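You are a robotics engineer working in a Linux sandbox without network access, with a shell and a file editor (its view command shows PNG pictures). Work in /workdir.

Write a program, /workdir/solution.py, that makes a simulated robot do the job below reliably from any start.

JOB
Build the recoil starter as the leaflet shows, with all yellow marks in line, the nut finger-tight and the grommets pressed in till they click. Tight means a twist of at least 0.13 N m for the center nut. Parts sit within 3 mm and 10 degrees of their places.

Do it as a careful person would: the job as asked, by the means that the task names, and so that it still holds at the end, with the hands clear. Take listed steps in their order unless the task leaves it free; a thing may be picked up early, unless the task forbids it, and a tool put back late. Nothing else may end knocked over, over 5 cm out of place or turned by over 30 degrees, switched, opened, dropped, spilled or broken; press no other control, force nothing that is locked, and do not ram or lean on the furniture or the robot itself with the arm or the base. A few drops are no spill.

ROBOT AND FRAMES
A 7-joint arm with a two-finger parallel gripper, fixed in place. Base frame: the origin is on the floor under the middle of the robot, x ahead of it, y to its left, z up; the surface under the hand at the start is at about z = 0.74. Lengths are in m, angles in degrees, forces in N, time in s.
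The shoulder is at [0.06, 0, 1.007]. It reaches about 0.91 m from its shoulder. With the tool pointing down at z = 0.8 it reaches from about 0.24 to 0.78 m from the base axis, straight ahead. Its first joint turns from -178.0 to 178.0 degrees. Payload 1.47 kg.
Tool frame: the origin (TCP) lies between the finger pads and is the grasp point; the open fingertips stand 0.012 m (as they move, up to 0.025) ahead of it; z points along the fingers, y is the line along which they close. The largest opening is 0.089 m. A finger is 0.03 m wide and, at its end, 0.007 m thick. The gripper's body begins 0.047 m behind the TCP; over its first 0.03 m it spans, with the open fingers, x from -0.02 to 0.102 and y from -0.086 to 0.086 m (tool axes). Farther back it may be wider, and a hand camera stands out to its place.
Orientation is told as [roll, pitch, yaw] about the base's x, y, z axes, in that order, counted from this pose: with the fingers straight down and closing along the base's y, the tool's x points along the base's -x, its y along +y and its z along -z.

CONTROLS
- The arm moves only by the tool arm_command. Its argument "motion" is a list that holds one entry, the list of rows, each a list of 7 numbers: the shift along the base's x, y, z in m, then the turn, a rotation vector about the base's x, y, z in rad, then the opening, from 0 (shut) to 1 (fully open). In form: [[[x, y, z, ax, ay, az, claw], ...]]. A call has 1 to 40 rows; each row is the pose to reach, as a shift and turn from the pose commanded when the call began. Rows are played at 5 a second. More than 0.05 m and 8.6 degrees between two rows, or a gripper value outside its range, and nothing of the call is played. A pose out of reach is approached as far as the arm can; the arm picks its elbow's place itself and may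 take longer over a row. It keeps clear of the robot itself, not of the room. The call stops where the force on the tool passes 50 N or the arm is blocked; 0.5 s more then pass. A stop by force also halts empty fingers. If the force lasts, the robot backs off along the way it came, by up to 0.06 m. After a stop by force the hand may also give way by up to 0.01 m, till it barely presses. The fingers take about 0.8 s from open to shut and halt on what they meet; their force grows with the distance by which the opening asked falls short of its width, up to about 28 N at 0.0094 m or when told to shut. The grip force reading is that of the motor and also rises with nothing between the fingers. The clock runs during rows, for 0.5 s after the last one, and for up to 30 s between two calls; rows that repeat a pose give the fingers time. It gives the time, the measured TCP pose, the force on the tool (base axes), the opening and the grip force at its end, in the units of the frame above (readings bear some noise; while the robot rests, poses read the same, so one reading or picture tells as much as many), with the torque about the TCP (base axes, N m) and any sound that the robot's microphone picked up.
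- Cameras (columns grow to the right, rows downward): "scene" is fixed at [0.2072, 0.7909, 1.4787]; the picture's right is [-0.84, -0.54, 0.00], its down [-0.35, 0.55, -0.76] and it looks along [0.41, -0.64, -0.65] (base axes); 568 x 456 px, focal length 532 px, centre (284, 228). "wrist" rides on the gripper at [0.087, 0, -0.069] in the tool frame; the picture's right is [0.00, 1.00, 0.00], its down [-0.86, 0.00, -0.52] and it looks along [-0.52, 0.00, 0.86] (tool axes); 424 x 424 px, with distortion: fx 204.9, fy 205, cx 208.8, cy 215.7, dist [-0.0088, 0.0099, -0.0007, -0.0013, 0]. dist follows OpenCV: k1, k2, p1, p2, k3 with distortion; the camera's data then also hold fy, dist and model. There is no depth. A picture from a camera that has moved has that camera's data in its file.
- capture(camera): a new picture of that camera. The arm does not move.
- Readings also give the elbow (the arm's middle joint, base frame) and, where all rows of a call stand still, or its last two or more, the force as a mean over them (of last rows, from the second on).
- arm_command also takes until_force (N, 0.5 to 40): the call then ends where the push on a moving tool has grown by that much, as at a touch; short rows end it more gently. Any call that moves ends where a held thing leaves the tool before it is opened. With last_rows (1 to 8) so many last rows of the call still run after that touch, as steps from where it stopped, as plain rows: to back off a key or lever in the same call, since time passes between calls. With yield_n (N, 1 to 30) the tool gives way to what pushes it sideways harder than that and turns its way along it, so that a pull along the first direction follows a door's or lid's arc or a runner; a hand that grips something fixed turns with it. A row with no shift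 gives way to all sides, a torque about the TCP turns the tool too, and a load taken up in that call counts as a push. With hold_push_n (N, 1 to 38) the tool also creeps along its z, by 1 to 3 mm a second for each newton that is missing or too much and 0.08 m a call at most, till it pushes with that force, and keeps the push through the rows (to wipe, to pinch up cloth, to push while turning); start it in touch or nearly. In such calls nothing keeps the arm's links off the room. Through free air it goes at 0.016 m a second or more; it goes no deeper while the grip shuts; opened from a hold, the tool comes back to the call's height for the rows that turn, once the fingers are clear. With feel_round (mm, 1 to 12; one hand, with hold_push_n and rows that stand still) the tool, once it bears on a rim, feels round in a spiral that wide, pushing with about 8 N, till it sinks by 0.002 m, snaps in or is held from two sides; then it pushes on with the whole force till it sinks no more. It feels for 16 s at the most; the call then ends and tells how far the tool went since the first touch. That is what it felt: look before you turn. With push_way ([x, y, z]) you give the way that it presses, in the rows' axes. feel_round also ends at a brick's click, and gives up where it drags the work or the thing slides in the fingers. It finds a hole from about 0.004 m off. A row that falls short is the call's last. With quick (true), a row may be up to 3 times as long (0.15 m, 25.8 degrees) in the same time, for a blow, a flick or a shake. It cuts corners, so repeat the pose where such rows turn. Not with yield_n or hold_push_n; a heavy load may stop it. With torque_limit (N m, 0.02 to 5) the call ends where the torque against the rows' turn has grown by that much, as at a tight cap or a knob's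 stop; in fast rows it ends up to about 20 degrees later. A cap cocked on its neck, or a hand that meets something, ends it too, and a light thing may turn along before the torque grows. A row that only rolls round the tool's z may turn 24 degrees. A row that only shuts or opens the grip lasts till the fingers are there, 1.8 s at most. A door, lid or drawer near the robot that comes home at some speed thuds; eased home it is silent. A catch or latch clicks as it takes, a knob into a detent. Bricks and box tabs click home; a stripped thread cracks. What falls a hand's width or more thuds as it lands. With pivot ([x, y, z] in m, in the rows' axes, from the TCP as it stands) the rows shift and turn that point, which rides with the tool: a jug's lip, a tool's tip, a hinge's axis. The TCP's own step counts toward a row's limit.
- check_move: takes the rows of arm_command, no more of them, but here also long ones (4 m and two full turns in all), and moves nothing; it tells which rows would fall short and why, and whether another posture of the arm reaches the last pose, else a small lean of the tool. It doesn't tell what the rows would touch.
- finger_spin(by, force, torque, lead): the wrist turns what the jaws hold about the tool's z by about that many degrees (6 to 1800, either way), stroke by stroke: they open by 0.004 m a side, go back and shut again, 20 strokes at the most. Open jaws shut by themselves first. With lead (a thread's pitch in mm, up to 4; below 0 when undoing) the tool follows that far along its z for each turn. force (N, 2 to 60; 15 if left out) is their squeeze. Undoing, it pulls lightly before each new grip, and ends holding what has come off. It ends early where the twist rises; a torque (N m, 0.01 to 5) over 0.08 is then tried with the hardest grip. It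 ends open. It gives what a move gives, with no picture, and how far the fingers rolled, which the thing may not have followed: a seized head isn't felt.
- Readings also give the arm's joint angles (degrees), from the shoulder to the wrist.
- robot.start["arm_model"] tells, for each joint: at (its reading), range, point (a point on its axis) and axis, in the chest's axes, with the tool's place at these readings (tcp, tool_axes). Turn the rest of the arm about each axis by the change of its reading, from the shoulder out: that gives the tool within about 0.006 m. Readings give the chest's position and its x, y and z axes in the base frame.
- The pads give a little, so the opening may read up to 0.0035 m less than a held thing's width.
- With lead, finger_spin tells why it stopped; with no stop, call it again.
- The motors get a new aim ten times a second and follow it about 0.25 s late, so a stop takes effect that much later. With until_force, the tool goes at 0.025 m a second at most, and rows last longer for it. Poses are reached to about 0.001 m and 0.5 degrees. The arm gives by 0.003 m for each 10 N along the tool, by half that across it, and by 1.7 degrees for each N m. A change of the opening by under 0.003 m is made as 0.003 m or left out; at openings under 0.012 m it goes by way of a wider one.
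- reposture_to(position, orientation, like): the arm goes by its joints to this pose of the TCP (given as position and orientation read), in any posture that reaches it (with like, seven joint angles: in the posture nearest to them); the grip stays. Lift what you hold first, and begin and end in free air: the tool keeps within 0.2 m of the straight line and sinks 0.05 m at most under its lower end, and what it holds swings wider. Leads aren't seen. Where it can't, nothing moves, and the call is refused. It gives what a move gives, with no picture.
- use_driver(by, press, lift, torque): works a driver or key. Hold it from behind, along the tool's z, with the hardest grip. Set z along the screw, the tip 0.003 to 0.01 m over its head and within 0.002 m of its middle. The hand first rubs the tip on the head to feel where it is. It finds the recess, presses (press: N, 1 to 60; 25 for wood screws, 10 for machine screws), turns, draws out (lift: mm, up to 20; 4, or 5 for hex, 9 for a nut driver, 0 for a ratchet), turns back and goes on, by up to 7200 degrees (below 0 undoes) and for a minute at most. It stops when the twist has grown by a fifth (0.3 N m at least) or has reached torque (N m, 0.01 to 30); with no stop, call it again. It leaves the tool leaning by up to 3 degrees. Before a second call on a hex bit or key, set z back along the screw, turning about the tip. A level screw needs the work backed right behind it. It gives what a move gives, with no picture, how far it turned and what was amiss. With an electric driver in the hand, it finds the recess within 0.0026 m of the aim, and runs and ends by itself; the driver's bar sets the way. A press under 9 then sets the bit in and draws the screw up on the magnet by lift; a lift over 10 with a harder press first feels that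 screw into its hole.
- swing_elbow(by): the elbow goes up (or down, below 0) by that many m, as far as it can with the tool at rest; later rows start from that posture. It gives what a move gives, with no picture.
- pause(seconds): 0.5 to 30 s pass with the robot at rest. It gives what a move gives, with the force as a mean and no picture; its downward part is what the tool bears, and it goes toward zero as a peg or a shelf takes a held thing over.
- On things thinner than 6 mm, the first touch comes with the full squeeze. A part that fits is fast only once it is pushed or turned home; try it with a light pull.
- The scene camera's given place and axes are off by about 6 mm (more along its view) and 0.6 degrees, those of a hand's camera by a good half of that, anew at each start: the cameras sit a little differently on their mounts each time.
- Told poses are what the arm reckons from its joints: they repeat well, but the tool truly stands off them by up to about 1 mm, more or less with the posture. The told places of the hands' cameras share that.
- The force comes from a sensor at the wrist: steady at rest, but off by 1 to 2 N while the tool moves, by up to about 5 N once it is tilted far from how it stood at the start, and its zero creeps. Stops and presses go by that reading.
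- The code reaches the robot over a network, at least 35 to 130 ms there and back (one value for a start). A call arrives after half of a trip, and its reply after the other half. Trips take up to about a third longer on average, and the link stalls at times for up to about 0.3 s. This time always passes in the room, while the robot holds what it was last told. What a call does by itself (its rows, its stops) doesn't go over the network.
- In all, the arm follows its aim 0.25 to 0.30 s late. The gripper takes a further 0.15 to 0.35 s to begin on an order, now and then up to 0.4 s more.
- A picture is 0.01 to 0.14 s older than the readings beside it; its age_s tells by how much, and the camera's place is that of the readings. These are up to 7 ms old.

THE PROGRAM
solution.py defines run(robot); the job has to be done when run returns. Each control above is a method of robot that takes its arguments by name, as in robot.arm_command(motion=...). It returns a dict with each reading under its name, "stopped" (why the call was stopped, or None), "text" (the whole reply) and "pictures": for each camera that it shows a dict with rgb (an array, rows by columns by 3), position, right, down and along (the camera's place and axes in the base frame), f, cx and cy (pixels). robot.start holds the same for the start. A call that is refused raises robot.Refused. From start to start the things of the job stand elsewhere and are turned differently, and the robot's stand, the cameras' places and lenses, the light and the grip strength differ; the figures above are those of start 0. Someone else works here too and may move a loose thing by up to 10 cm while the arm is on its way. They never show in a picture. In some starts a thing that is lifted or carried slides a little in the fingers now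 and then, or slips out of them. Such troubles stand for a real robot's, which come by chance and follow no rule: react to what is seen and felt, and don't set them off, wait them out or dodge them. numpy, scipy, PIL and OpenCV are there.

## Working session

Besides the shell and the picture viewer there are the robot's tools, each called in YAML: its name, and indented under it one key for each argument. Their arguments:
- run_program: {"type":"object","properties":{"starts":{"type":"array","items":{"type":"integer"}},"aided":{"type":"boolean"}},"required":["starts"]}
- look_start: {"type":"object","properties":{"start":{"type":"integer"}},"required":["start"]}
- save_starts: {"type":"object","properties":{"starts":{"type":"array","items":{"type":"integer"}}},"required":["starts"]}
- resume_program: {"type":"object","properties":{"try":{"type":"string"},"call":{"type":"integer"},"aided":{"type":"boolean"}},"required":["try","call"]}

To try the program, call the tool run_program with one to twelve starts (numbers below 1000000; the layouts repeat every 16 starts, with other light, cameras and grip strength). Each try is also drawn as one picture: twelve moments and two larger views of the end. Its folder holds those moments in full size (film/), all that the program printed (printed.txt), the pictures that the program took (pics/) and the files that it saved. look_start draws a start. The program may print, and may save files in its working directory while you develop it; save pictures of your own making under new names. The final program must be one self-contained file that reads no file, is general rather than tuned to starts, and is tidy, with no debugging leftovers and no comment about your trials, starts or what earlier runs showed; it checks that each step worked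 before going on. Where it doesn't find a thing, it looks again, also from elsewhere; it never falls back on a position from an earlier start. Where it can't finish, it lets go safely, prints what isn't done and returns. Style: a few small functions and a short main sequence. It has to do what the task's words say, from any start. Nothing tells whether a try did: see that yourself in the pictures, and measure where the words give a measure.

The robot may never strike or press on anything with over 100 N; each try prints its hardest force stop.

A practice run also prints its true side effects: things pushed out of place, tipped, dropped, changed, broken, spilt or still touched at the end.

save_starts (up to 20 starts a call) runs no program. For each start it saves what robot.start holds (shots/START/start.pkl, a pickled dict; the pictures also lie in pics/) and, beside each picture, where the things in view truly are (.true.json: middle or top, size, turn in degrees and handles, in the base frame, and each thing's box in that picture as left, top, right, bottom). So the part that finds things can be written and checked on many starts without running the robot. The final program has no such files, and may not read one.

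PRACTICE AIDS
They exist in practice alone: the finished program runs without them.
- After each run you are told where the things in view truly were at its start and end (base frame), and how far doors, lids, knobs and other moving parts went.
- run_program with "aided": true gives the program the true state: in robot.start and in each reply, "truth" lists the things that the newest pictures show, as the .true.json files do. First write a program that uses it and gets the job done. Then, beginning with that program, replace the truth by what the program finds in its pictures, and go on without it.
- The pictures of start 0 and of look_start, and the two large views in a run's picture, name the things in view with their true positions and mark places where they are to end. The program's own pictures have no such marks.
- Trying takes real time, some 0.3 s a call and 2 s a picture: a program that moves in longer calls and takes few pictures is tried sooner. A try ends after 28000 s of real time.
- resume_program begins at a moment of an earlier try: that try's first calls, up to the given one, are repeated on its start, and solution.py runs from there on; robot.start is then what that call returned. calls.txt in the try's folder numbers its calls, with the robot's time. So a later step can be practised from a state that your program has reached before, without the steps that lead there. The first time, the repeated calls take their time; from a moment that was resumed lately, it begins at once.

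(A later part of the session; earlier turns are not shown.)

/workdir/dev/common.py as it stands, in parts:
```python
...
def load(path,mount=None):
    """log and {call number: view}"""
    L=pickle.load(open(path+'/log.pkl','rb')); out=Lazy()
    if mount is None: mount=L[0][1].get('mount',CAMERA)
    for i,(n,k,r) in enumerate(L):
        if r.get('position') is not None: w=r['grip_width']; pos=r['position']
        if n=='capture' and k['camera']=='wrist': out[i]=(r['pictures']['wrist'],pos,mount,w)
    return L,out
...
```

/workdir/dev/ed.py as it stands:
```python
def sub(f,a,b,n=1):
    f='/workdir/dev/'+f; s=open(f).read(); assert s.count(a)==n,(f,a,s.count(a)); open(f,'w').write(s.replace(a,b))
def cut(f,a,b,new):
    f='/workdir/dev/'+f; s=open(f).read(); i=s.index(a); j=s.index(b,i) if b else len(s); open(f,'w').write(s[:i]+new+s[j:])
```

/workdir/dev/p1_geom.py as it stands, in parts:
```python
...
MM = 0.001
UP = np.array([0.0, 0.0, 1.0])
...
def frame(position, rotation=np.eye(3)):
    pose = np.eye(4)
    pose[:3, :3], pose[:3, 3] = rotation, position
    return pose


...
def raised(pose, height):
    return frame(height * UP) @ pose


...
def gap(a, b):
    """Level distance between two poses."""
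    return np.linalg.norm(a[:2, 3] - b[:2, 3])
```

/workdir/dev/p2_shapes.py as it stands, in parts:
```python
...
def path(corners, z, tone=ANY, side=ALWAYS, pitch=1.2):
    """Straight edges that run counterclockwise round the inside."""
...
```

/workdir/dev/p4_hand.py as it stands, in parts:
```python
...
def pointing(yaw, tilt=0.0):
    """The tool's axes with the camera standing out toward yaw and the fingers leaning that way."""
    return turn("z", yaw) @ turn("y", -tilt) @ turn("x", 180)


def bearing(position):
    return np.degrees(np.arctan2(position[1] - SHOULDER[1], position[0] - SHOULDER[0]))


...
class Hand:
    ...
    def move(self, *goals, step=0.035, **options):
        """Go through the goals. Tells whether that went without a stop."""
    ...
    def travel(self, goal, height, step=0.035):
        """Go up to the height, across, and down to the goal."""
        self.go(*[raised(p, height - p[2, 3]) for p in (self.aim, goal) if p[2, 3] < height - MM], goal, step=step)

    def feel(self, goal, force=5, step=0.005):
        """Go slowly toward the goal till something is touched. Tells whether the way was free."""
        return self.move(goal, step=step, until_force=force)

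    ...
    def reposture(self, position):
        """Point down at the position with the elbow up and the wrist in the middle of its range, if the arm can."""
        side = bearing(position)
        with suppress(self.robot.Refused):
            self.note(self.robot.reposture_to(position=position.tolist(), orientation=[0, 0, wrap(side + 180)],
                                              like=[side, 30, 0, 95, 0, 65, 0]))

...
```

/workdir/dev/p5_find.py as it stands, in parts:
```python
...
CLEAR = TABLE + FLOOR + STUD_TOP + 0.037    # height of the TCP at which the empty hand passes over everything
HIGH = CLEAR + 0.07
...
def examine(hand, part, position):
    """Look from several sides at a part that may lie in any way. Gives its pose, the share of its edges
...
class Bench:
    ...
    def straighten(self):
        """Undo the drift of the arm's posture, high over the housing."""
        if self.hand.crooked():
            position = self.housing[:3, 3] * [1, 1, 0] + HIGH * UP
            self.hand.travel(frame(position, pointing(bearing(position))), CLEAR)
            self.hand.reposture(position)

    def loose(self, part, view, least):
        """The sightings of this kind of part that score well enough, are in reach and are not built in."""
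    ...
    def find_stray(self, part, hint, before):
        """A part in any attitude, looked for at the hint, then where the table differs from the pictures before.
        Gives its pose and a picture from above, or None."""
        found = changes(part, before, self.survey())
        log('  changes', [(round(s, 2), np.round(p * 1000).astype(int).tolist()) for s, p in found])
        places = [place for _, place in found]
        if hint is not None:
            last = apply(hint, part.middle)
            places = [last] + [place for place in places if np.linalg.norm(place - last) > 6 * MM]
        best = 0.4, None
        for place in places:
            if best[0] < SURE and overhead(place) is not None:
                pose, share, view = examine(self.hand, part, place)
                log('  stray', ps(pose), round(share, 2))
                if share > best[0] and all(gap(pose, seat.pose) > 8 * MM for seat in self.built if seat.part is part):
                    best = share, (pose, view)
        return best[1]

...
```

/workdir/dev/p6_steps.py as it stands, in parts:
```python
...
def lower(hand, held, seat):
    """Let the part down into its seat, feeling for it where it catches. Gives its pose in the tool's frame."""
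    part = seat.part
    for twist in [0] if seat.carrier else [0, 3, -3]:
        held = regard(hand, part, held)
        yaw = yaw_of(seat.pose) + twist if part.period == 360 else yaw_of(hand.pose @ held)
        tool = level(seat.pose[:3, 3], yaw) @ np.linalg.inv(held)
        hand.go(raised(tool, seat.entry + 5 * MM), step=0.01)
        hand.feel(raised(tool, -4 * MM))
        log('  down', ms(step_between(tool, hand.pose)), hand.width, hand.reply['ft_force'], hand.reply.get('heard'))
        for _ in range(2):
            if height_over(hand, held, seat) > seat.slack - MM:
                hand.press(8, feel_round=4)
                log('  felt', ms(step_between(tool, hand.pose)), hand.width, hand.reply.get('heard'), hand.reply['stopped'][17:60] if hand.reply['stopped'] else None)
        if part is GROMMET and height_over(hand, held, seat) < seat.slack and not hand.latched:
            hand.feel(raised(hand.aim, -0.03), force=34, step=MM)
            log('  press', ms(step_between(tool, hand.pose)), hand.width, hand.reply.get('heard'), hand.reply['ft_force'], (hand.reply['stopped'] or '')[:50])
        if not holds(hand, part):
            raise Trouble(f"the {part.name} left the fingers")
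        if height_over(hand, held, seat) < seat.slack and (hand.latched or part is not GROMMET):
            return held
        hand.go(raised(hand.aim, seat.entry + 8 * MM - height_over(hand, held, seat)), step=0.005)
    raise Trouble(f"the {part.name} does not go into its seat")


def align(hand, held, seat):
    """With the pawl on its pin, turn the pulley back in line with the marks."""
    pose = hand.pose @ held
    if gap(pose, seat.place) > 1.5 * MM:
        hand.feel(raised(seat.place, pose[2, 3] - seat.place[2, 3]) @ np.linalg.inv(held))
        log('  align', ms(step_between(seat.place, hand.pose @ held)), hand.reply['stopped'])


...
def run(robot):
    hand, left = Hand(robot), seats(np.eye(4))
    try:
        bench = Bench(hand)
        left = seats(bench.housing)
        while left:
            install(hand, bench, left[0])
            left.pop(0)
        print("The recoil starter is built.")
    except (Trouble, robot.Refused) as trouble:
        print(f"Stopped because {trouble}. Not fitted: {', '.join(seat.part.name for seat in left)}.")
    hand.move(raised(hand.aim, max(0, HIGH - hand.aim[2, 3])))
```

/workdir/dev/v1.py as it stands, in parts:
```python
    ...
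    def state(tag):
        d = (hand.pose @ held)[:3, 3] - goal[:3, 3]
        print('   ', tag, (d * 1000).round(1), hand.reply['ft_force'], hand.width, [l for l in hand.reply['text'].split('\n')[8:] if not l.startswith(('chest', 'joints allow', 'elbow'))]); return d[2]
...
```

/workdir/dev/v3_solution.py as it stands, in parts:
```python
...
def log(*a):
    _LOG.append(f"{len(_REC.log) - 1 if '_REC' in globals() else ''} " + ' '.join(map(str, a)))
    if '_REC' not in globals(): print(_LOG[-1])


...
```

```bash
cd /workdir; cat > /tmp/scan.py <<'E'
import pickle,glob,numpy as np
seats=[((0.598,0.188),180),((0.673,0.168),-60),((0.653,0.243),60)]
for f in sorted(glob.glob('runs/0[12]*/log.pkl')):
    L=pickle.load(open(f,'rb'))
    ok=[0,0,0]; out=[]; state=[None]*3; has=False
    for i,(n,k,r) in enumerate(L):
        T=r.get('truth') or []
        T=T['things'] if isinstance(T,dict) else T
        P=[t for t in T if t['name']=='starter pawl']; has|=bool(T)
        for j,(c,y) in enumerate(seats):
            for t in P:
                d=np.hypot(t['centre'][0]-c[0],t['centre'][1]-c[1])
                if d<0.018 and t['centre'][2]<0.79:
                    e=abs((t['yaw']-y+180)%360-180); good=d<0.003 and e<8 and t['tilt']<8
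                    if good: ok[j]+=1
                    if ok[j]>10 and good!=state[j]:
                        if state[j] is not None: out.append((i,j,good,round(d*1000,1),e,t['tilt']))
                        state[j]=good
    if has: print(f[5:-8],len(L),[o>10 for o in ok],out)
E
timeout 550 python3 /tmp/scan.py
```

```text
011_start80 382 [True, True, True] []
011_start81 445 [False, False, False] []
011_start82 487 [True, False, False] []
011_start83 408 [False, False, False] []
011_start84 409 [False, False, False] []
011_start85 476 [False, False, False] []
011_start86 561 [False, False, False] []
011_start87 460 [False, False, False] []
011_start88 559 [False, False, False] []
011_start89 426 [True, True, True] []
017_start90 513 [True, False, False] [(225, 0, np.False_, np.float64(4.0), 8.0, 0)]
017_start91 366 [False, False, False] []
017_start92 512 [True, False, False] []
017_start93 868 [True, True, True] []
017_start94 723 [True, True, True] []
017_start95 611 [False, False, False] []
018_start100 627 [False, False, False] []
018_start101 701 [True, True, True] []
018_start96 690 [False, False, False] []
018_start97 685 [False, False, False] []
018_start98 586 [False, False, False] []
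018_start99 254 [False, False, False] []
019_start100 967 [True, True, True] []
019_start102 760 [True, True, True] [(580, 1, np.False_, np.float64(3.2), 1.0, 2), (581, 1, True, np.float64(2.0), 1.0, 0), (691, 0, np.False_, np.float64(3.2), 1.0, 2), (691, 1, np.False_, np.float64(3.2), 1.0, 2), (692, 0, True, np.float64(2.2), 2.0, 2), (692, 1, True, np.float64(2.2), 3.0, 2), (692, 2, np.False_, np.float64(4.1), 1.0, 2)]
019_start96 1020 [True, True, True] []
019_start97 2406 [True, True, True] []
019_start98 2194 [True, True, True] []
019_start99 1135 [True, True, True] [(335, 1, np.False_, np.float64(3.6), 2.0, 0), (336, 1, True, np.float64(2.0), 2.0, 0), (531, 0, np.False_, np.float64(3.2), 2.0, 0), (1040, 0, True, np.float64(2.2), 2.0, 1)]
021_start111 745 [True, True, True] [(178, 0, np.False_, np.float64(3.6), 3.0, 0), (178, 1, np.False_, np.float64(3.6), 2.0, 0), (179, 0, True, np.float64(2.2), 1.0, 1), (179, 1, True, np.float64(2.0), 0.0, 1)]
021_start112 925 [True, True, True] []
021_start97 979 [True, True, True] []
021_start98 780 [True, True, True] [(345, 0, np.False_, np.float64(3.6), 3.0, 3), (346, 1, np.False_, np.float64(4.5), 4.0, 4), (348, 0, True, np.float64(1.4), 1.0, 0), (348, 1, True, np.float64(1.4), 2.0, 0), (350, 1, False, np.float64(2.2), 4.0, 15)]
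```

```bash
cd /workdir; for s in 103 104 105 106 107 108 109 110; do echo "# $s"; awk '/== rope/{p=1} /== friction/{p=0} p' runs/020_start$s/notes.txt | grep -E "  pulley|align|check|down|felt" | cut -c1-70 | awk '{printf "%s | ", $0} /check/{print ""}'; done
```

```text
# 103
66   down (0.1 0.1 -0.1 0.1 -0.3 -0.2) 0.0446 [-0.2, -0.1, 0.0] None | 71   check (0.4 0.5 0.0 0.0 0.0 -0.0) 0.89 | 
95   pulley (0.7 0.6 0.0 0.0 0.0 0.0) 0.92 | 296   down (0.7 0.5 1.5 -0.2 -0.0 -0.1) 0.014 [0.6, -0.7, 0.4] None | 297   align (0.4 0.3 1.3 -0.2 -0.0 -0.0) None | 302   pulley (-0.3 0.5 0.0 0.0 0.0 0.2) 0.91 | 302   check (0.5 -0.5 1.0 0.0 0.0 -0.4) 0.84 | 
324   down (0.7 0.0 1.2 0.3 0.0 -0.1) 0.014 [0.2, -0.6, 0.5] None | 329   pulley (-0.1 0.3 0.0 0.0 0.0 0.8) 0.89 | 329   check (0.1 0.4 0.8 0.0 0.0 -1.2) 0.84 | 
353   down (0.5 -0.6 0.8 0.2 -0.1 -0.2) 0.014 [0.5, -0.6, 0.5] None | 358   pulley (0.3 0.4 0.0 0.0 0.0 0.7) 0.9 | 358   check (-0.1 -0.6 0.7 0.0 0.0 -0.8) 0.86 | 
# 104
66   down (0.3 -0.1 -0.6 0.0 -0.1 -0.2) 0.0449 [-0.6, -0.2, 0.2] None | 71   check (0.7 0.4 0.2 0.0 0.0 -0.9) 0.89 | 
93   down (0.7 0.2 1.1 -0.1 -0.2 -0.2) 0.014 [-0.4, -0.2, 0.7] None | 94   align (0.4 -0.5 1.3 -0.1 -0.2 -0.0) None | 99   pulley (-0.6 0.7 0.2 0.0 0.0 0.8) 0.91 | 99   check (0.4 0.1 0.0 0.0 0.0 -0.2) 0.69 | 
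121   down (0.6 -0.1 1.1 0.1 -0.2 -0.0) 0.014 [-0.7, 0.0, 0.8] None | 126   pulley (-1.1 -0.2 0.2 0.0 0.0 1.8) 0.88 | 126   check (0.2 0.8 0.2 0.0 0.0 -1.2) 0.74 | 
149   down (-0.0 0.5 1.4 0.1 -0.4 0.1) 0.014 [-0.6, -0.4, 1.2] None | 150   align (0.1 0.7 1.9 0.1 -0.4 0.3) None | 155   pulley (1.0 0.4 0.2 0.0 0.0 0.6) 0.92 | 155   check (0.2 -0.8 0.4 0.0 0.0 -0.8) 0.71 | 
# 105
66   down (0.6 -0.2 0.3 -0.1 0.0 0.2) 0.0441 [-0.3, 0.4, 0.3] None | 71   check (0.9 -0.0 0.1 0.0 0.0 -0.7) 0.9 | 
93   down (0.7 -0.1 1.1 0.2 -0.2 -0.1) 0.014 [0.0, 0.2, 0.5] None | 94   align (-0.0 0.1 1.2 0.2 -0.2 -0.1) None | 99   pulley (-0.2 0.0 0.1 0.0 0.0 0.0) 0.91 | 99   check (0.5 -0.2 1.0 0.0 0.0 -0.2) 0.77 | 
121   down (0.2 0.3 1.3 0.1 -0.1 0.1) 0.014 [-0.4, 0.4, 0.6] None | 126   pulley (-0.0 -0.3 0.1 0.0 0.0 0.9) 0.88 | 126   check (-0.5 0.3 0.5 0.0 0.0 -1.0) 0.83 | 
150   down (0.4 0.1 1.1 0.0 -0.1 0.0) 0.014 [-0.7, -0.6, 1.2] None | 155   pulley (0.5 -0.5 0.1 0.0 0.0 1.0) 0.9 | 155   check (-0.2 -0.4 0.6 0.0 0.0 -0.5) 0.84 | 
# 106
66   down (0.7 0.1 -0.2 -0.0 -0.1 0.2) 0.0445 [1.1, -0.3, 0.9] None | 71   check (1.2 0.0 0.3 0.0 0.0 -1.2) 0.92 | 
93   down (1.0 -0.2 1.2 0.1 0.0 -0.1) 0.0141 [0.1, 0.2, 0.5] None | 94   align (0.2 0.4 1.3 0.1 -0.1 -0.3) None | 99   pulley (-0.1 0.4 0.3 0.0 0.0 -0.2) 0.92 | 99   check (-0.0 -0.4 0.5 0.0 0.0 2.4) 0.72 | 
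123   pulley (-1.0 -0.2 0.3 0.0 0.0 -0.2) 0.85 | 180   pulley (-1.0 0.1 0.3 0.0 0.0 -0.1) 0.86 | 237   pulley (-1.0 -0.1 0.3 0.0 0.0 -0.1) 0.86 | 333   down (0.3 -0.2 1.2 -0.1 -0.1 0.2) 0.0141 [0.4, 0.5, 1.1] None | 338   pulley (-0.5 -0.3 0.3 0.0 0.0 -0.5) 0.9 | 338   check (0.1 0.1 0.2 0.0 0.0 1.1) 0.68 | 
362   pulley (0.4 -0.9 0.3 0.0 0.0 -0.3) 0.91 | 387   pulley (0.3 -0.9 0.3 0.0 0.0 -0.2) 0.92 | 420   pulley (-0.1 -0.9 0.3 0.0 0.0 -0.2) 0.9 | 486   pulley (0.2 -0.7 0.3 0.0 0.0 -0.2) 0.91 | 548   down (0.6 0.0 0.8 0.2 0.0 0.1) 0.0141 [0.6, -0.2, 1.1] None | 553   pulley (0.2 0.0 0.3 0.0 0.0 -0.4) 0.92 | 553   check (-0.4 -0.3 0.3 0.0 0.0 -2.0) 0.73 | 
# 107
66   down (0.2 -0.1 4.4 0.3 -0.1 0.2) 0.0444 [-0.4, -0.4, -2.0] None | 67   felt (-2.3 -0.6 0.4 0.9 -1.6 1.7) 0.0439 None  it sank and bears  | 72   check (-1.2 -0.1 -0.2 0.0 0.0 -1.2) 0.86 | 
94   down (0.8 -0.2 1.0 0.0 -0.2 0.1) 0.0139 [-0.2, -0.5, 1.2] None | 99   pulley (-0.7 0.3 -0.2 0.0 0.0 -0.3) 0.91 | 99   check (0.5 -0.2 0.9 0.0 0.0 -1.3) 0.7 | 
121   down (1.2 0.8 1.3 0.1 0.1 0.2) 0.0139 [-0.8, 0.0, 0.9] None | 126   pulley (-0.8 0.1 -0.2 0.0 0.0 0.8) 0.89 | 126   check (0.1 0.7 0.9 0.0 0.0 -2.1) 0.8 | 
151   down (0.2 0.1 1.6 -0.1 -0.1 0.1) 0.0139 [-1.1, -0.8, 0.9] None | 156   pulley (-0.3 0.1 -0.2 0.0 0.0 1.5) 0.89 | 156   check (-0.4 -0.3 1.3 0.0 0.0 -1.7) 0.84 | 
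# 108
66   down (0.6 -0.2 0.1 0.2 -0.2 0.3) 0.0447 [-0.4, 0.0, 0.1] None | 71   check (0.6 -0.0 0.2 0.0 0.0 0.1) 0.82 | 
93   down (0.6 0.4 1.1 -0.2 -0.0 0.0) 0.0141 [-0.2, -0.3, 1.0] None | 98   pulley (0.8 -0.1 0.2 0.0 0.0 -0.1) 0.89 | 98   check (0.1 0.3 -0.0 0.0 0.0 1.2) 0.67 | 
120   down (0.3 0.5 1.2 0.2 -0.0 0.1) 0.0141 [-0.2, 0.3, 0.7] None | 125   pulley (1.0 0.0 0.2 0.0 0.0 0.6) 0.85 | 125   check (-0.1 0.2 -0.1 0.0 0.0 -0.7) 0.66 | 
147   down (0.3 -0.8 1.3 -0.3 -0.1 -0.3) 0.0141 [-0.3, -0.8, 0.5] None | 152   pulley (0.6 0.1 0.2 0.0 0.0 -0.7) 0.84 | 152   check (-0.2 -0.8 0.3 0.0 0.0 -0.0) 0.7 | 
# 109
66   down (0.5 0.4 0.3 -0.1 -0.0 -0.3) 0.0445 [-0.3, 0.7, 0.7] None | 71   check (0.7 0.3 0.1 0.0 0.0 -0.4) 0.84 | 
93   down (0.6 -0.2 1.3 0.1 -0.2 -0.1) 0.0141 [-0.1, 0.1, 1.4] None | 98   pulley (0.8 -0.1 0.1 0.0 0.0 -0.7) 0.92 | 98   check (0.3 -0.3 1.5 0.0 0.0 1.0) 0.82 | 
122   down (0.1 0.4 0.7 -0.1 0.1 -0.1) 0.0141 [-0.2, 0.4, 0.8] None | 127   pulley (0.7 0.0 0.1 0.0 0.0 -0.0) 0.92 | 127   check (0.1 0.6 1.1 0.0 0.0 -1.3) 0.83 | 
151   pulley (0.6 -0.5 0.1 0.0 0.0 0.1) 0.91 | 337   down (0.1 -0.0 1.4 -0.2 0.1 0.1) 0.0141 [0.0, -0.4, 1.6] None | 342   pulley (0.6 -0.3 0.1 0.0 0.0 -0.1) 0.89 | 342   check (-0.4 -0.0 0.9 0.0 0.0 0.0) 0.85 | 
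# 110
66   down (0.4 0.1 -0.1 0.0 0.1 -0.1) 0.0446 [-1.2, -0.2, 0.3] None | 71   check (0.7 -0.2 -0.4 0.0 0.0 -0.5) 0.87 | 
93   down (0.8 0.0 0.8 0.1 -0.0 -0.1) 0.014 [0.1, 0.4, 1.1] None | 94   align (0.8 0.2 0.2 0.1 -0.1 -0.1) None | 99   pulley (0.3 0.8 -0.4 0.0 0.0 0.5) 0.91 | 99   check (0.2 -0.1 0.4 0.0 0.0 0.5) 0.83 | 
121   down (1.1 0.3 1.2 -0.0 0.1 -0.1) 0.014 [0.2, 0.6, 1.2] None | 122   align (-0.1 0.4 0.6 -0.0 0.1 -0.1) None | 127   pulley (-0.4 -0.4 -0.4 0.0 0.0 1.2) 0.9 | 127   check (-0.4 0.4 0.7 0.0 0.0 -1.3) 0.8 | 
150   down (0.6 0.3 0.5 0.0 0.1 0.2) 0.014 [-0.2, -0.3, 2.0] None | 155   pulley (0.5 -0.4 -0.4 0.0 0.0 1.9) 0.88 | 155   check (-0.3 -0.2 0.8 0.0 0.0 -0.4) 0.9 | 
```

View /workdir/runs/020_start107/film.png

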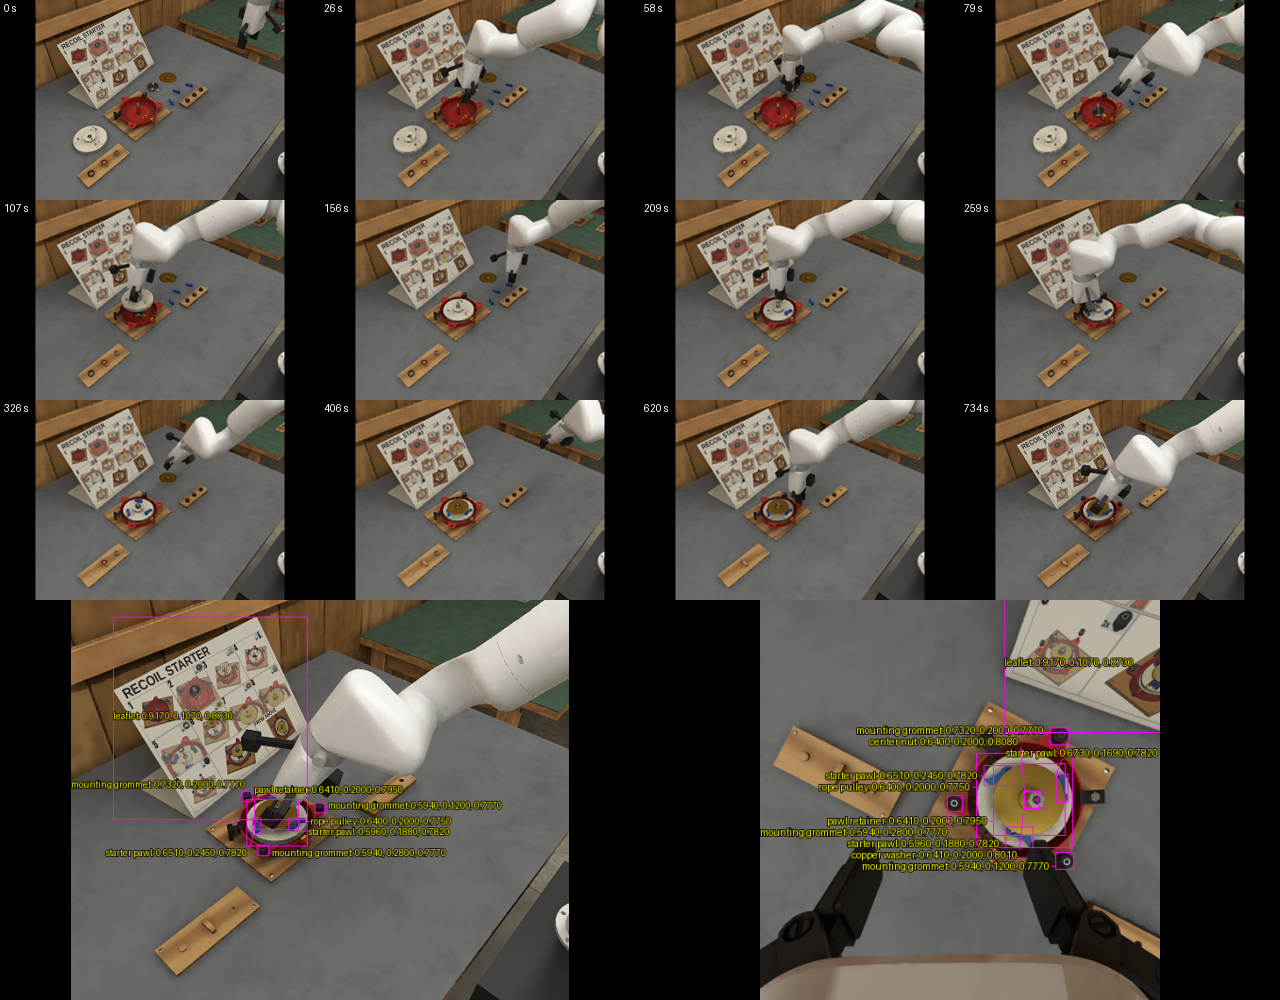

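```bash
cd /workdir; cat > /tmp/e2.py <<'E'
import sys; sys.path.insert(0,'/workdir/dev')
from ed import *
sub('p6_steps.py', "        hand.feel(raised(tool, -4 * MM))\n", "        hand.feel(raised(tool, 2 * MM if seat.carrier else -4 * MM))    # a push would rock the carrier\n")
sub('p6_steps.py', "if gap(pose, seat.place) > 1.5 * MM:", "if gap(pose, seat.place) > MM:")
sub('p5_find.py', """            position = self.housing[:3, 3] * [1, 1, 0] + HIGH * UP
            self.hand.travel(frame(position, pointing(bearing(position))), CLEAR)
            self.hand.reposture(position)
""", """            position = self.housing[:3, 3] * [1, 1, 0] + HIGH * UP
            self.hand.rise(HIGH)
            self.hand.move(frame(position, pointing(bearing(position))))
            self.hand.reposture(position)
""")
sub('p4_hand.py', """    def feel(self, goal""", """    def rise(self, height):
        \"\"\"Go straight up to the height, as far as the arm can.\"\"\"
        self.move(raised(self.aim, max(0, height - self.aim[2, 3])))

    def feel(self, goal""")
sub('p6_steps.py', "    hand.move(raised(hand.aim, max(0, HIGH - hand.aim[2, 3])))\n", "    hand.rise(HIGH)\n")
sub('p5_find.py', "        best = 0.4, None\n", "        best = 0.45, None\n")
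sub('p5_find.py', """                pose, share, view = examine(self.hand, part, place)
""", """                pose, share, view = examine(self.hand, part, place)
                self.straighten()
""")
E
python3 /tmp/e2.py; sh dev/mk.sh
```

```text
1322 solution.py
```

run_program:
  starts: [113,114,115,116,117,118,119,120]
  aided: false

```text
start 113: the program ran to its end; ended at 737 s after 348 calls; force stops 0; side effects: none; picture: runs/022_start113/film.png
truly, at the start (base frame, m): spring cassette middle [0.712, 0.004, 0.75], turned -106.0 degrees; rope pulley middle [0.673, 0.443, 0.752], turned -87.0 degrees; starter pawl middle [0.616, 0.02, 0.745], turned -78.0 degrees; starter pawl middle [0.619, -0.045, 0.745], turned -111.0 degrees; starter pawl middle [0.629, -0.113, 0.745], turned -77.0 degrees; friction spring middle [0.555, 0.5, 0.752], turned -90.0 degrees; pawl retainer middle [0.765, -0.128, 0.745], turned -86.0 degrees; copper washer middle [0.555, 0.445, 0.757], turned -90.0 degrees; center nut middle [0.555, 0.39, 0.754], turned -85.0 degrees; mounting grommet middle [0.535, 0.005, 0.755], turned -90.0 degrees; mounting grommet middle [0.535, -0.045, 0.755], turned -90.0 degrees; mounting grommet middle [0.535, -0.095, 0.755], turned -90.0 degrees
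truly, at the end (base frame, m): rope pulley middle [0.641, 0.2, 0.775], turned -91.0 degrees; starter pawl middle [0.672, 0.167, 0.782], turned -60.0 degrees; starter pawl middle [0.597, 0.19, 0.782], turned -180.0 degrees; starter pawl middle [0.654, 0.244, 0.782], turned 60.0 degrees; pawl retainer middle [0.64, 0.2, 0.795], turned -54.0 degrees; copper washer middle [0.641, 0.2, 0.801], turned -64.0 degrees; center nut middle [0.64, 0.2, 0.808], turned -86.0 degrees; mounting grommet middle [0.594, 0.279, 0.777], turned -75.0 degrees; mounting grommet middle [0.594, 0.12, 0.777], turned -69.0 degrees; mounting grommet middle [0.732, 0.2, 0.777], turned -59.0 degrees; leaflet middle [0.966, 0.182, 0.873], turned -84.0 degrees
The recoil starter is built.

start 114: the program ran to its end; ended at 707 s after 347 calls; force stops 0; side effects: none; picture: runs/022_start114/film.png
truly, at the start (base frame, m): spring cassette middle [0.718, 0.029, 0.75], turned -86.0 degrees; rope pulley middle [0.678, 0.448, 0.752], turned -89.0 degrees; starter pawl middle [0.609, -0.01, 0.745], turned -81.0 degrees; starter pawl middle [0.611, -0.055, 0.745], turned -105.0 degrees; starter pawl middle [0.615, -0.147, 0.745], turned -112.0 degrees; friction spring middle [0.555, 0.5, 0.752], turned -90.0 degrees; pawl retainer middle [0.725, -0.103, 0.745], turned -100.0 degrees; copper washer middle [0.555, 0.445, 0.757], turned -90.0 degrees; center nut middle [0.555, 0.39, 0.754], turned -90.0 degrees; mounting grommet middle [0.535, 0.005, 0.755], turned -90.0 degrees; mounting grommet middle [0.535, -0.045, 0.755], turned -90.0 degrees; mounting grommet middle [0.535, -0.095, 0.755], turned -90.0 degrees
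truly, at the end (base frame, m): rope pulley middle [0.641, 0.2, 0.775], turned -89.0 degrees; starter pawl middle [0.652, 0.244, 0.782], turned 61.0 degrees; starter pawl middle [0.597, 0.188, 0.782], turned -180.0 degrees; starter pawl middle [0.673, 0.168, 0.782], turned -60.0 degrees; pawl retainer middle [0.641, 0.2, 0.795], turned -14.0 degrees; copper washer middle [0.64, 0.2, 0.801], turned -64.0 degrees; center nut middle [0.64, 0.2, 0.808], turned -89.0 degrees; mounting grommet middle [0.732, 0.2, 0.777], turned -85.0 degrees; mounting grommet middle [0.594, 0.28, 0.777], turned -52.0 degrees; mounting grommet middle [0.594, 0.12, 0.777], turned -64.0 degrees; leaflet middle [0.947, 0.082, 0.873], turned -102.0 degrees
The recoil starter is built.

start 115: the program ran to its end; ended at 719 s after 348 calls; force stops 0; side effects: none; picture: runs/022_start115/film.png
truly, at the start (base frame, m): spring cassette middle [0.74, -0.005, 0.75], turned -96.0 degrees; rope pulley middle [0.707, 0.442, 0.752], turned -85.0 degrees; starter pawl middle [0.65, 0.05, 0.745], turned -74.0 degrees; starter pawl middle [0.621, -0.019, 0.745], turned -98.0 degrees; starter pawl middle [0.618, -0.123, 0.745], turned -107.0 degrees; friction spring middle [0.555, 0.5, 0.752], turned -90.0 degrees; pawl retainer middle [0.773, -0.101, 0.745], turned -84.0 degrees; copper washer middle [0.555, 0.445, 0.757], turned -90.0 degrees; center nut middle [0.558, 0.402, 0.754], turned -85.0 degrees; mounting grommet middle [0.535, 0.005, 0.755], turned -90.0 degrees; mounting grommet middle [0.535, -0.045, 0.755], turned -90.0 degrees; mounting grommet middle [0.535, -0.095, 0.755], turned -90.0 degrees
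truly, at the end (base frame, m): rope pulley middle [0.641, 0.199, 0.775], turned -89.0 degrees; starter pawl middle [0.652, 0.243, 0.782], turned 61.0 degrees; starter pawl middle [0.597, 0.187, 0.782], turned -179.0 degrees; starter pawl middle [0.672, 0.167, 0.782], turned -60.0 degrees; pawl retainer middle [0.641, 0.2, 0.795], turned -55.0 degrees; copper washer middle [0.641, 0.2, 0.801], turned -77.0 degrees; center nut middle [0.64, 0.2, 0.808], turned -36.0 degrees; mounting grommet middle [0.594, 0.279, 0.777], turned -76.0 degrees; mounting grommet middle [0.594, 0.12, 0.777], turned -68.0 degrees; mounting grommet middle [0.732, 0.2, 0.777], turned -60.0 degrees; leaflet middle [0.933, 0.212, 0.873], turned -97.0 degrees
The recoil starter is built.

start 116: the program ran to its end; ended at 729 s after 354 calls; force stops 0; side effects: none; picture: runs/022_start116/film.png
truly, at the start (base frame, m): spring cassette middle [0.744, 0.033, 0.75], turned -90.0 degrees; rope pulley middle [0.687, 0.413, 0.752], turned -95.0 degrees; starter pawl middle [0.659, 0.06, 0.745], turned -111.0 degrees; starter pawl middle [0.664, -0.03, 0.745], turned -108.0 degrees; starter pawl middle [0.617, -0.088, 0.745], turned -98.0 degrees; friction spring middle [0.555, 0.5, 0.752], turned -90.0 degrees; pawl retainer middle [0.743, -0.125, 0.745], turned -90.0 degrees; copper washer middle [0.555, 0.445, 0.757], turned -90.0 degrees; center nut middle [0.56, 0.404, 0.754], turned -91.0 degrees; mounting grommet middle [0.535, 0.005, 0.755], turned -90.0 degrees; mounting grommet middle [0.535, -0.045, 0.755], turned -90.0 degrees; mounting grommet middle [0.535, -0.095, 0.755], turned -90.0 degrees
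truly, at the end (base frame, m): rope pulley middle [0.64, 0.199, 0.775], turned -88.0 degrees; starter pawl middle [0.673, 0.168, 0.782], turned -58.0 degrees; starter pawl middle [0.597, 0.186, 0.782], turned -179.0 degrees; starter pawl middle [0.652, 0.243, 0.782], turned 61.0 degrees; pawl retainer middle [0.641, 0.2, 0.795], turned -60.0 degrees; copper washer middle [0.64, 0.199, 0.801], turned -76.0 degrees; center nut middle [0.64, 0.2, 0.808], turned -145.0 degrees; mounting grommet middle [0.732, 0.2, 0.777], turned -85.0 degrees; mounting grommet middle [0.594, 0.279, 0.777], turned -56.0 degrees; mounting grommet middle [0.594, 0.12, 0.777], turned -64.0 degrees; leaflet middle [0.932, 0.171, 0.873], turned -99.0 degrees
The recoil starter is built.

start 117: the program ran to its end; ended at 726 s after 347 calls; force stops 0; side effects: none; picture: runs/022_start117/film.png
truly, at the start (base frame, m): spring cassette middle [0.748, 0.043, 0.75], turned -61.0 degrees; rope pulley middle [0.687, 0.446, 0.752], turned -82.0 degrees; starter pawl middle [0.639, 0.021, 0.745], turned -67.0 degrees; starter pawl middle [0.655, -0.047, 0.745], turned -103.0 degrees; starter pawl middle [0.68, -0.135, 0.745], turned -65.0 degrees; friction spring middle [0.555, 0.5, 0.752], turned -90.0 degrees; pawl retainer middle [0.77, -0.132, 0.745], turned -93.0 degrees; copper washer middle [0.555, 0.445, 0.757], turned -90.0 degrees; center nut middle [0.555, 0.39, 0.754], turned -90.0 degrees; mounting grommet middle [0.535, 0.005, 0.755], turned -90.0 degrees; mounting grommet middle [0.535, -0.045, 0.755], turned -90.0 degrees; mounting grommet middle [0.535, -0.095, 0.755], turned -90.0 degrees
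truly, at the end (base frame, m): rope pulley middle [0.641, 0.2, 0.775], turned -90.0 degrees; starter pawl middle [0.672, 0.167, 0.782], turned -60.0 degrees; starter pawl middle [0.598, 0.189, 0.782], turned -180.0 degrees; starter pawl middle [0.653, 0.244, 0.782], turned 60.0 degrees; pawl retainer middle [0.641, 0.2, 0.795], turned -44.0 degrees; copper washer middle [0.641, 0.2, 0.801], turned -60.0 degrees; center nut middle [0.64, 0.2, 0.808], turned -89.0 degrees; mounting grommet middle [0.594, 0.279, 0.777], turned -76.0 degrees; mounting grommet middle [0.594, 0.12, 0.777], turned -67.0 degrees; mounting grommet middle [0.732, 0.2, 0.777], turned -59.0 degrees; leaflet middle [0.936, 0.212, 0.873], turned -84.0 degrees
The recoil starter is built.

start 118: the program ran to its end; ended at 984 s after 455 calls; force stops 0; side effects: none; picture: runs/022_start118/film.png
truly, at the start (base frame, m): spring cassette middle [0.766, 0.025, 0.75], turned -123.0 degrees; rope pulley middle [0.698, 0.418, 0.752], turned -82.0 degrees; starter pawl middle [0.689, -0.013, 0.745], turned -56.0 degrees; starter pawl middle [0.633, 0.032, 0.745], turned -83.0 degrees; starter pawl middle [0.666, -0.058, 0.745], turned -106.0 degrees; friction spring middle [0.555, 0.5, 0.752], turned -90.0 degrees; pawl retainer middle [0.802, -0.085, 0.745], turned -100.0 degrees; copper washer middle [0.555, 0.445, 0.757], turned -90.0 degrees; center nut middle [0.551, 0.407, 0.754], turned -86.0 degrees; mounting grommet middle [0.535, 0.005, 0.755], turned -90.0 degrees; mounting grommet middle [0.535, -0.045, 0.755], turned -90.0 degrees; mounting grommet middle [0.535, -0.095, 0.755], turned -90.0 degrees
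truly, at the end (base frame, m): rope pulley middle [0.641, 0.2, 0.775], turned -90.0 degrees; starter pawl middle [0.597, 0.189, 0.782], turned -179.0 degrees; starter pawl middle [0.653, 0.243, 0.782], turned 61.0 degrees; starter pawl middle [0.672, 0.168, 0.782], turned -60.0 degrees; pawl retainer middle [0.641, 0.2, 0.795], turned -17.0 degrees; copper washer middle [0.64, 0.2, 0.801], turned -60.0 degrees; center nut middle [0.64, 0.2, 0.808], turned -149.0 degrees; mounting grommet middle [0.594, 0.279, 0.777], turned -76.0 degrees; mounting grommet middle [0.594, 0.12, 0.777], turned -69.0 degrees; mounting grommet middle [0.732, 0.2, 0.777], turned -60.0 degrees; leaflet middle [0.911, 0.311, 0.873], turned -93.0 degrees
pawl retainer: the arm stopped in row 12: the held thing left the tool; the commanded pose is now the measured one
center nut: the arm stopped in row 4: the held thing left the tool; the commanded pose is now the measured one
The recoil starter is built.

start 119: the program ran to its end; ended at 704 s after 346 calls; force stops 0; side effects: none; picture: runs/022_start119/film.png
truly, at the start (base frame, m): spring cassette middle [0.751, 0.039, 0.75], turned -77.0 degrees; rope pulley middle [0.692, 0.415, 0.752], turned -64.0 degrees; starter pawl middle [0.568, 0.059, 0.745], turned -101.0 degrees; starter pawl middle [0.624, 0.004, 0.745], turned -91.0 degrees; starter pawl middle [0.591, -0.097, 0.745], turned -88.0 degrees; friction spring middle [0.555, 0.5, 0.752], turned -90.0 degrees; pawl retainer middle [0.785, -0.111, 0.745], turned -94.0 degrees; copper washer middle [0.555, 0.445, 0.757], turned -90.0 degrees; center nut middle [0.551, 0.409, 0.754], turned -94.0 degrees; mounting grommet middle [0.535, 0.005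, 0.755], turned -90.0 degrees; mounting grommet middle [0.535, -0.045, 0.755], turned -90.0 degrees; mounting grommet middle [0.535, -0.095, 0.755], turned -90.0 degrees
truly, at the end (base frame, m): rope pulley middle [0.64, 0.2, 0.775], turned -89.0 degrees; starter pawl middle [0.672, 0.168, 0.782], turned -59.0 degrees; starter pawl middle [0.651, 0.244, 0.782], turned 61.0 degrees; starter pawl middle [0.597, 0.188, 0.782], turned -178.0 degrees; pawl retainer middle [0.641, 0.2, 0.795], turned -75.0 degrees; copper washer middle [0.641, 0.2, 0.801], turned -63.0 degrees; center nut middle [0.64, 0.2, 0.808], turned 154.0 degrees; mounting grommet middle [0.732, 0.2, 0.777], turned -85.0 degrees; mounting grommet middle [0.594, 0.12, 0.777], turned -69.0 degrees; mounting grommet middle [0.594, 0.28, 0.777], turned -50.0 degrees; leaflet middle [0.939, 0.221, 0.873], turned -90.0 degrees
The recoil starter is built.

start 120: the program ran to its end; ended at 730 s after 355 calls; force stops 0; side effects: none; picture: runs/022_start120/film.png
truly, at the start (base frame, m): spring cassette middle [0.735, 0.049, 0.75], turned -82.0 degrees; rope pulley middle [0.681, 0.435, 0.752], turned -104.0 degrees; starter pawl middle [0.63, 0.038, 0.745], turned -113.0 degrees; starter pawl middle [0.597, -0.047, 0.745], turned -95.0 degrees; starter pawl middle [0.676, -0.112, 0.745], turned -61.0 degrees; friction spring middle [0.555, 0.5, 0.752], turned -90.0 degrees; pawl retainer middle [0.78, -0.062, 0.745], turned -123.0 degrees; copper washer middle [0.554, 0.447, 0.757], turned -88.0 degrees; center nut middle [0.558, 0.407, 0.754], turned -96.0 degrees; mounting grommet middle [0.535, 0.005, 0.755], turned -90.0 degrees; mounting grommet middle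 [0.535, -0.045, 0.755], turned -90.0 degrees; mounting grommet middle [0.535, -0.095, 0.755], turned -90.0 degrees
truly, at the end (base frame, m): rope pulley middle [0.641, 0.2, 0.775], turned -91.0 degrees; starter pawl middle [0.597, 0.189, 0.782], turned -179.0 degrees; starter pawl middle [0.672, 0.168, 0.782], turned -59.0 degrees; starter pawl middle [0.653, 0.244, 0.782], turned 61.0 degrees; pawl retainer middle [0.641, 0.2, 0.795], turned -89.0 degrees; copper washer middle [0.641, 0.2, 0.801], turned -56.0 degrees; center nut middle [0.64, 0.2, 0.808], turned 153.0 degrees; mounting grommet middle [0.594, 0.279, 0.777], turned -75.0 degrees; mounting grommet middle [0.732, 0.2, 0.777], turned -67.0 degrees; mounting grommet middle [0.594, 0.12, 0.777], turned -65.0 degrees; leaflet middle [0.914, 0.25, 0.873], turned -87.0 degrees
The recoil starter is built.
```

```bash
cd /workdir; for s in 113 114 115 116 117 118 119 120; do echo "# $s $(grep -h ' cal ' runs/022_start$s/notes.txt | sed 's/.*) //')"; awk '/== spring/{p=1} /== friction/{p=0} p' runs/022_start$s/notes.txt | grep -E "  pulley|align|check|down|felt" | sed -E 's/^[0-9]+ +//; s/\) .*/)/' | awk '{printf "%s | ", $0} /check/{print ""}'; done; python3 - <<'E'
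import json
T=json.load(open('/workdir/shots/0/pics/000_scene.true.json')) if __import__('os').path.exists('/workdir/shots/0/pics/000_scene.true.json') else None
print(json.dumps(T)[:2500])
E
ls shots/0 shots/0/*
```

```text
# 113 [640.1 199.9 751.3 y-180.0 t0.0]
down (0.6 -0.2 -0.0 0.1 -0.2 0.0) | check (0.5 -0.6 -0.5 0.0 0.0 8.1) | 
down (0.6 -0.4 0.3 0.2 0.0 -0.3) | check (0.7 -0.3 0.4 0.0 0.0 -0.6) | 
down (0.0 0.0 1.9 0.0 0.1 0.1) | pulley (0.2 -0.3 0.4 0.0 0.0 -0.5) | check (0.2 0.3 -0.0 0.0 0.0 2.3) | 
down (-0.5 0.4 2.3 0.2 0.2 -0.2) | pulley (0.0 0.1 0.4 0.0 0.0 -1.0) | check (0.1 0.7 1.4 0.0 0.0 -1.4) | 
down (-0.3 0.2 2.0 -0.2 -0.1 -0.3) | pulley (0.4 0.4 0.4 0.0 0.0 -0.7) | check (-0.0 -0.4 0.5 0.0 0.0 -0.3) | 
# 114 [640.0 199.3 751.0 y-179.8 t0.0]
down (0.2 0.3 0.2 -0.1 -0.3 0.1) | check (0.6 0.1 -0.1 0.0 0.0 8.3) | 
down (0.3 0.0 0.5 0.2 -0.1 -0.0) | check (0.6 0.3 0.0 0.0 0.0 0.2) | 
down (0.1 0.1 2.2 0.2 -0.1 -0.1) | pulley (0.4 0.6 0.0 0.0 0.0 0.7) | check (0.5 -0.1 1.0 0.0 0.0 -0.7) | 
down (0.0 0.4 2.2 -0.0 -0.2 0.0) | align (-0.1 0.1 2.0 0.0 0.1 -0.0) | pulley (0.0 -0.4 0.0 0.0 0.0 0.6) | check (-0.4 0.3 0.4 0.0 0.0 -0.5) | 
down (0.1 -0.2 1.8 0.2 0.1 0.1) | pulley (0.5 -0.7 0.0 0.0 0.0 0.9) | check (-0.6 -0.1 1.4 0.0 0.0 -1.6) | 
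# 115 [640.1 199.2 751.1 y-179.9 t0.0]
down (0.2 -0.1 0.2 0.1 -0.4 0.2) | check (0.3 -0.0 -0.1 0.0 0.0 8.6) | 
down (0.6 0.3 0.1 0.0 -0.2 0.2) | check (0.4 0.1 -0.1 0.0 0.0 -0.6) | 
down (-0.4 0.2 1.8 -0.0 -0.0 -0.0) | pulley (-0.3 0.2 -0.1 0.0 0.0 -0.3) | check (0.4 -0.0 1.9 0.0 0.0 0.1) | 
down (-0.3 -0.7 2.1 0.1 0.3 0.1) | align (0.0 0.0 2.2 -0.3 0.1 -0.2) | pulley (-0.1 -0.8 -0.1 0.0 0.0 0.4) | check (-0.0 0.6 0.7 0.0 0.0 -1.1) | 
down (0.3 0.3 2.0 -0.2 -0.1 -0.2) | pulley (0.6 -0.5 -0.1 0.0 0.0 0.6) | check (-0.3 -0.4 0.9 0.0 0.0 -0.4) | 
# 116 [639.7 198.0 750.0 y-178.8 t0.0]
down (0.2 0.6 -0.3 0.0 -0.1 0.3) | check (0.2 0.0 -0.2 0.0 0.0 -9.5) | 
down (0.3 0.7 0.2 0.2 -0.3 0.1) | check (0.8 0.2 -0.0 0.0 0.0 -1.9) | 
down (-0.1 0.2 2.0 0.0 -0.0 -0.1) | align (0.0 0.1 2.3 0.0 -0.0 0.0) | pulley (-0.6 0.8 -0.0 0.0 0.0 1.3) | check (0.3 -0.0 -0.0 0.0 0.0 0.4) | 
down (-0.1 -0.1 1.7 0.2 -0.1 0.1) | align (-0.2 1.0 1.8 0.3 -0.0 -0.1) | pulley (-1.0 -0.4 -0.0 0.0 0.0 1.5) | check (-0.1 0.6 0.0 0.0 0.0 -1.1) | 
down (0.2 0.0 1.4 -0.0 -0.3 -0.1) | align (-0.3 -0.3 1.0 -0.2 -0.1 0.1) | pulley (1.1 -0.8 -0.0 0.0 0.0 2.0) | check (-0.0 -0.3 1.0 0.0 0.0 -2.1) | 
# 117 [640.1 199.9 750.7 y-179.6 t0.0]
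down (1.1 -0.0 0.2 0.0 -0.2 -0.0) | check (0.9 -0.0 -0.2 0.0 0.0 7.7) | 
down (0.7 0.3 0.4 -0.1 -0.1 -0.0) | check (0.9 0.3 0.0 0.0 0.0 -0.6) | 
down (0.1 -0.4 1.6 -0.1 0.1 -0.1) | pulley (0.6 0.6 0.0 0.0 0.0 -0.5) | check (1.1 0.4 0.3 0.0 0.0 -0.3) | 
down (-0.6 0.1 1.7 0.0 -0.2 -0.1) | pulley (0.1 0.1 0.0 0.0 0.0 -0.3) | check (-0.1 0.4 0.7 0.0 0.0 -0.1) | 
down (-0.3 -0.1 1.9 0.1 -0.1 0.4) | pulley (0.8 -0.1 0.0 0.0 0.0 -0.0) | check (-0.2 -0.4 0.4 0.0 0.0 -0.3) | 
# 118 [640.6 199.1 751.0 y180.0 t0.0]
down (0.9 0.1 -0.3 0.1 0.1 -0.1) | check (0.7 0.0 -0.1 0.0 0.0 -8.2) | 
down (-0.6 -0.3 0.3 0.2 -0.2 0.3) | check (0.5 0.1 0.0 0.0 0.0 0.1) | 
down (0.3 -0.2 1.8 0.1 -0.1 -0.1) | pulley (0.7 0.1 0.0 0.0 0.0 0.1) | check (0.3 0.1 0.0 0.0 0.0 0.8) | 
down (-0.1 0.0 2.2 0.0 -0.1 -0.2) | pulley (0.5 -0.3 0.0 0.0 0.0 0.3) | check (-0.3 0.4 0.2 0.0 0.0 -1.0) | 
down (-0.4 0.1 1.5 -0.0 -0.1 0.2) | pulley (0.8 0.0 0.0 0.0 0.0 0.2) | check (-0.2 -0.6 -0.2 0.0 0.0 -0.1) | 
# 119 [640.0 199.9 751.1 y-179.8 t0.0]
down (0.9 -0.1 -0.1 0.0 -0.0 -0.0) | check (0.8 0.1 -0.0 0.0 0.0 8.1) | 
down (0.8 -0.1 0.5 -0.1 -0.0 0.2) | check (0.7 -0.0 0.2 0.0 0.0 0.3) | 
down (0.0 -0.3 2.0 0.1 -0.0 0.3) | pulley (-0.1 -0.1 0.2 0.0 0.0 0.5) | check (0.6 0.4 0.3 0.0 0.0 1.2) | 
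down (-0.3 0.2 2.1 0.2 -0.0 0.1) | pulley (-0.3 -0.4 0.2 0.0 0.0 0.9) | check (-0.2 0.7 0.2 0.0 0.0 -0.4) | 
down (-0.1 0.0 1.9 -0.1 -0.0 0.1) | pulley (0.2 -0.3 0.2 0.0 0.0 1.2) | check (-0.3 -0.4 0.5 0.0 0.0 -0.7) | 
# 120 [640.2 199.5 751.2 y179.8 t0.0]
down (0.6 0.0 -0.2 -0.1 0.1 -0.2) | check (0.3 -0.1 -0.2 0.0 0.0 8.8) | 
down (0.3 0.4 0.4 -0.2 -0.0 0.1) | check (0.4 0.1 0.4 0.0 0.0 -0.9) | 
down (0.2 0.4 1.7 0.1 0.0 0.1) | align (-0.0 0.5 2.6 0.1 -0.1 0.0) | pulley (-0.4 0.1 0.4 0.0 0.0 -0.4) | check (0.5 0.0 -0.1 0.0 0.0 1.5) | 
down (-0.2 -0.5 1.6 0.1 0.1 0.1) | align (-0.2 0.2 2.0 0.1 0.1 -0.2) | pulley (-0.3 -0.7 0.4 0.0 0.0 -0.6) | check (0.2 1.0 -1.0 0.0 0.0 0.4) | 
down (-0.7 -0.1 1.8 -0.3 -0.1 -0.1) | align (-0.1 -0.0 1.9 0.1 0.2 -0.2) | pulley (0.2 0.0 0.4 0.0 0.0 -0.5) | check (-0.6 -0.3 -0.1 0.0 0.0 0.2) | 
{"time_s": 0.0, "things": [{"name": "spring cassette", "centre": [0.74, 0.005, 0.75], "size": [0.056, 0.065, 0.02], "yaw": -104.0, "tilt": 0, "foot_top_z": [0.74, 0.76], "box": [246, 191, 272, 211]}, {"name": "rope pulley", "centre": [0.721, 0.455, 0.752], "size": [0.124, 0.124, 0.025], "yaw": -55.0, "tilt": 0, "foot_top_z": [0.74, 0.765], "box": [82, 312, 159, 377]}, {"name": "starter pawl", "centre": [0.539, 0.072, 0.745], "size": [0.015, 0.036, 0.01], "yaw": -95.0, "tilt": 0, "foot_top_z": [0.74, 0.751], "box": [318, 245, 333, 259]}, {"name": "starter pawl", "centre": [0.609, 0.044, 0.745], "size": [0.015, 0.036, 0.01], "yaw": -89.0, "tilt": 0, "foot_top_z": [0.74, 0.751], "box": [295, 225, 310, 238]}, {"name": "starter pawl", "centre": [0.648, -0.002, 0.745], "size": [0.015, 0.036, 0.01], "yaw": -78.0, "tilt": 0, "foot_top_z": [0.74, 0.751], "box": [290, 208, 305, 219]}, {"name": "friction spring", "centre": [0.557, 0.5, 0.752], "size": [0.022, 0.022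, 0.009], "yaw": -97.0, "tilt": 0, "foot_top_z": [0.748, 0.757], "box": [170, 400, 185, 416]}, {"name": "pawl retainer", "centre": [0.826, -0.108, 0.745], "size": [0.088, 0.088, 0.011], "yaw": -121.0, "tilt": 0, "foot_top_z": [0.74, 0.751], "box": [239, 158, 275, 179]}, {"name": "copper washer", "centre": [0.555, 0.445, 0.757], "size": [0.022, 0.022, 0.002], "yaw": -90.0, "tilt": 0, "foot_top_z": [0.756, 0.758], "box": [195, 374, 209, 386]}, {"name": "center nut", "centre": [0.555, 0.39, 0.754], "size": [0.017, 0.02, 0.012], "yaw": -90.0, "tilt": 0, "foot_top_z": [0.748, 0.76], "box": [217, 349, 229, 363]}, {"name": "mounting grommet", "centre": [0.535, 0.005, 0.755], "size": [0.019, 0.019, 0.019], "yaw": -90.0, "tilt": 0, "foot_top_z": [0.746, 0.764], "box": [338, 225, 347, 234]}, {"name": "mounting grommet", "centre": [0.535, -0.045, 0.755], "size": [0.019, 0.019, 0.019], "yaw": -90.0, "tilt": 0, "foot_top_z": [0.746, 0.764], "box": [348, 212, 358, 221]}, {"name": "mounting grommet", "centre": [0.535, -0.095, 0.755], "size": [0.019, 0.019, 0.019], "yaw": -90.0, "tilt": 0, "foot_top_z": [0.746, 0.764], "box": [359, 200, 368, 209]}]}
shots/0/start.pkl

shots/0:
pics
start.pkl

shots/0/pics:
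000_scene.json
000_scene.png
000_scene.true.json
000_wrist.json
000_wrist.png
000_wrist.true.json
```

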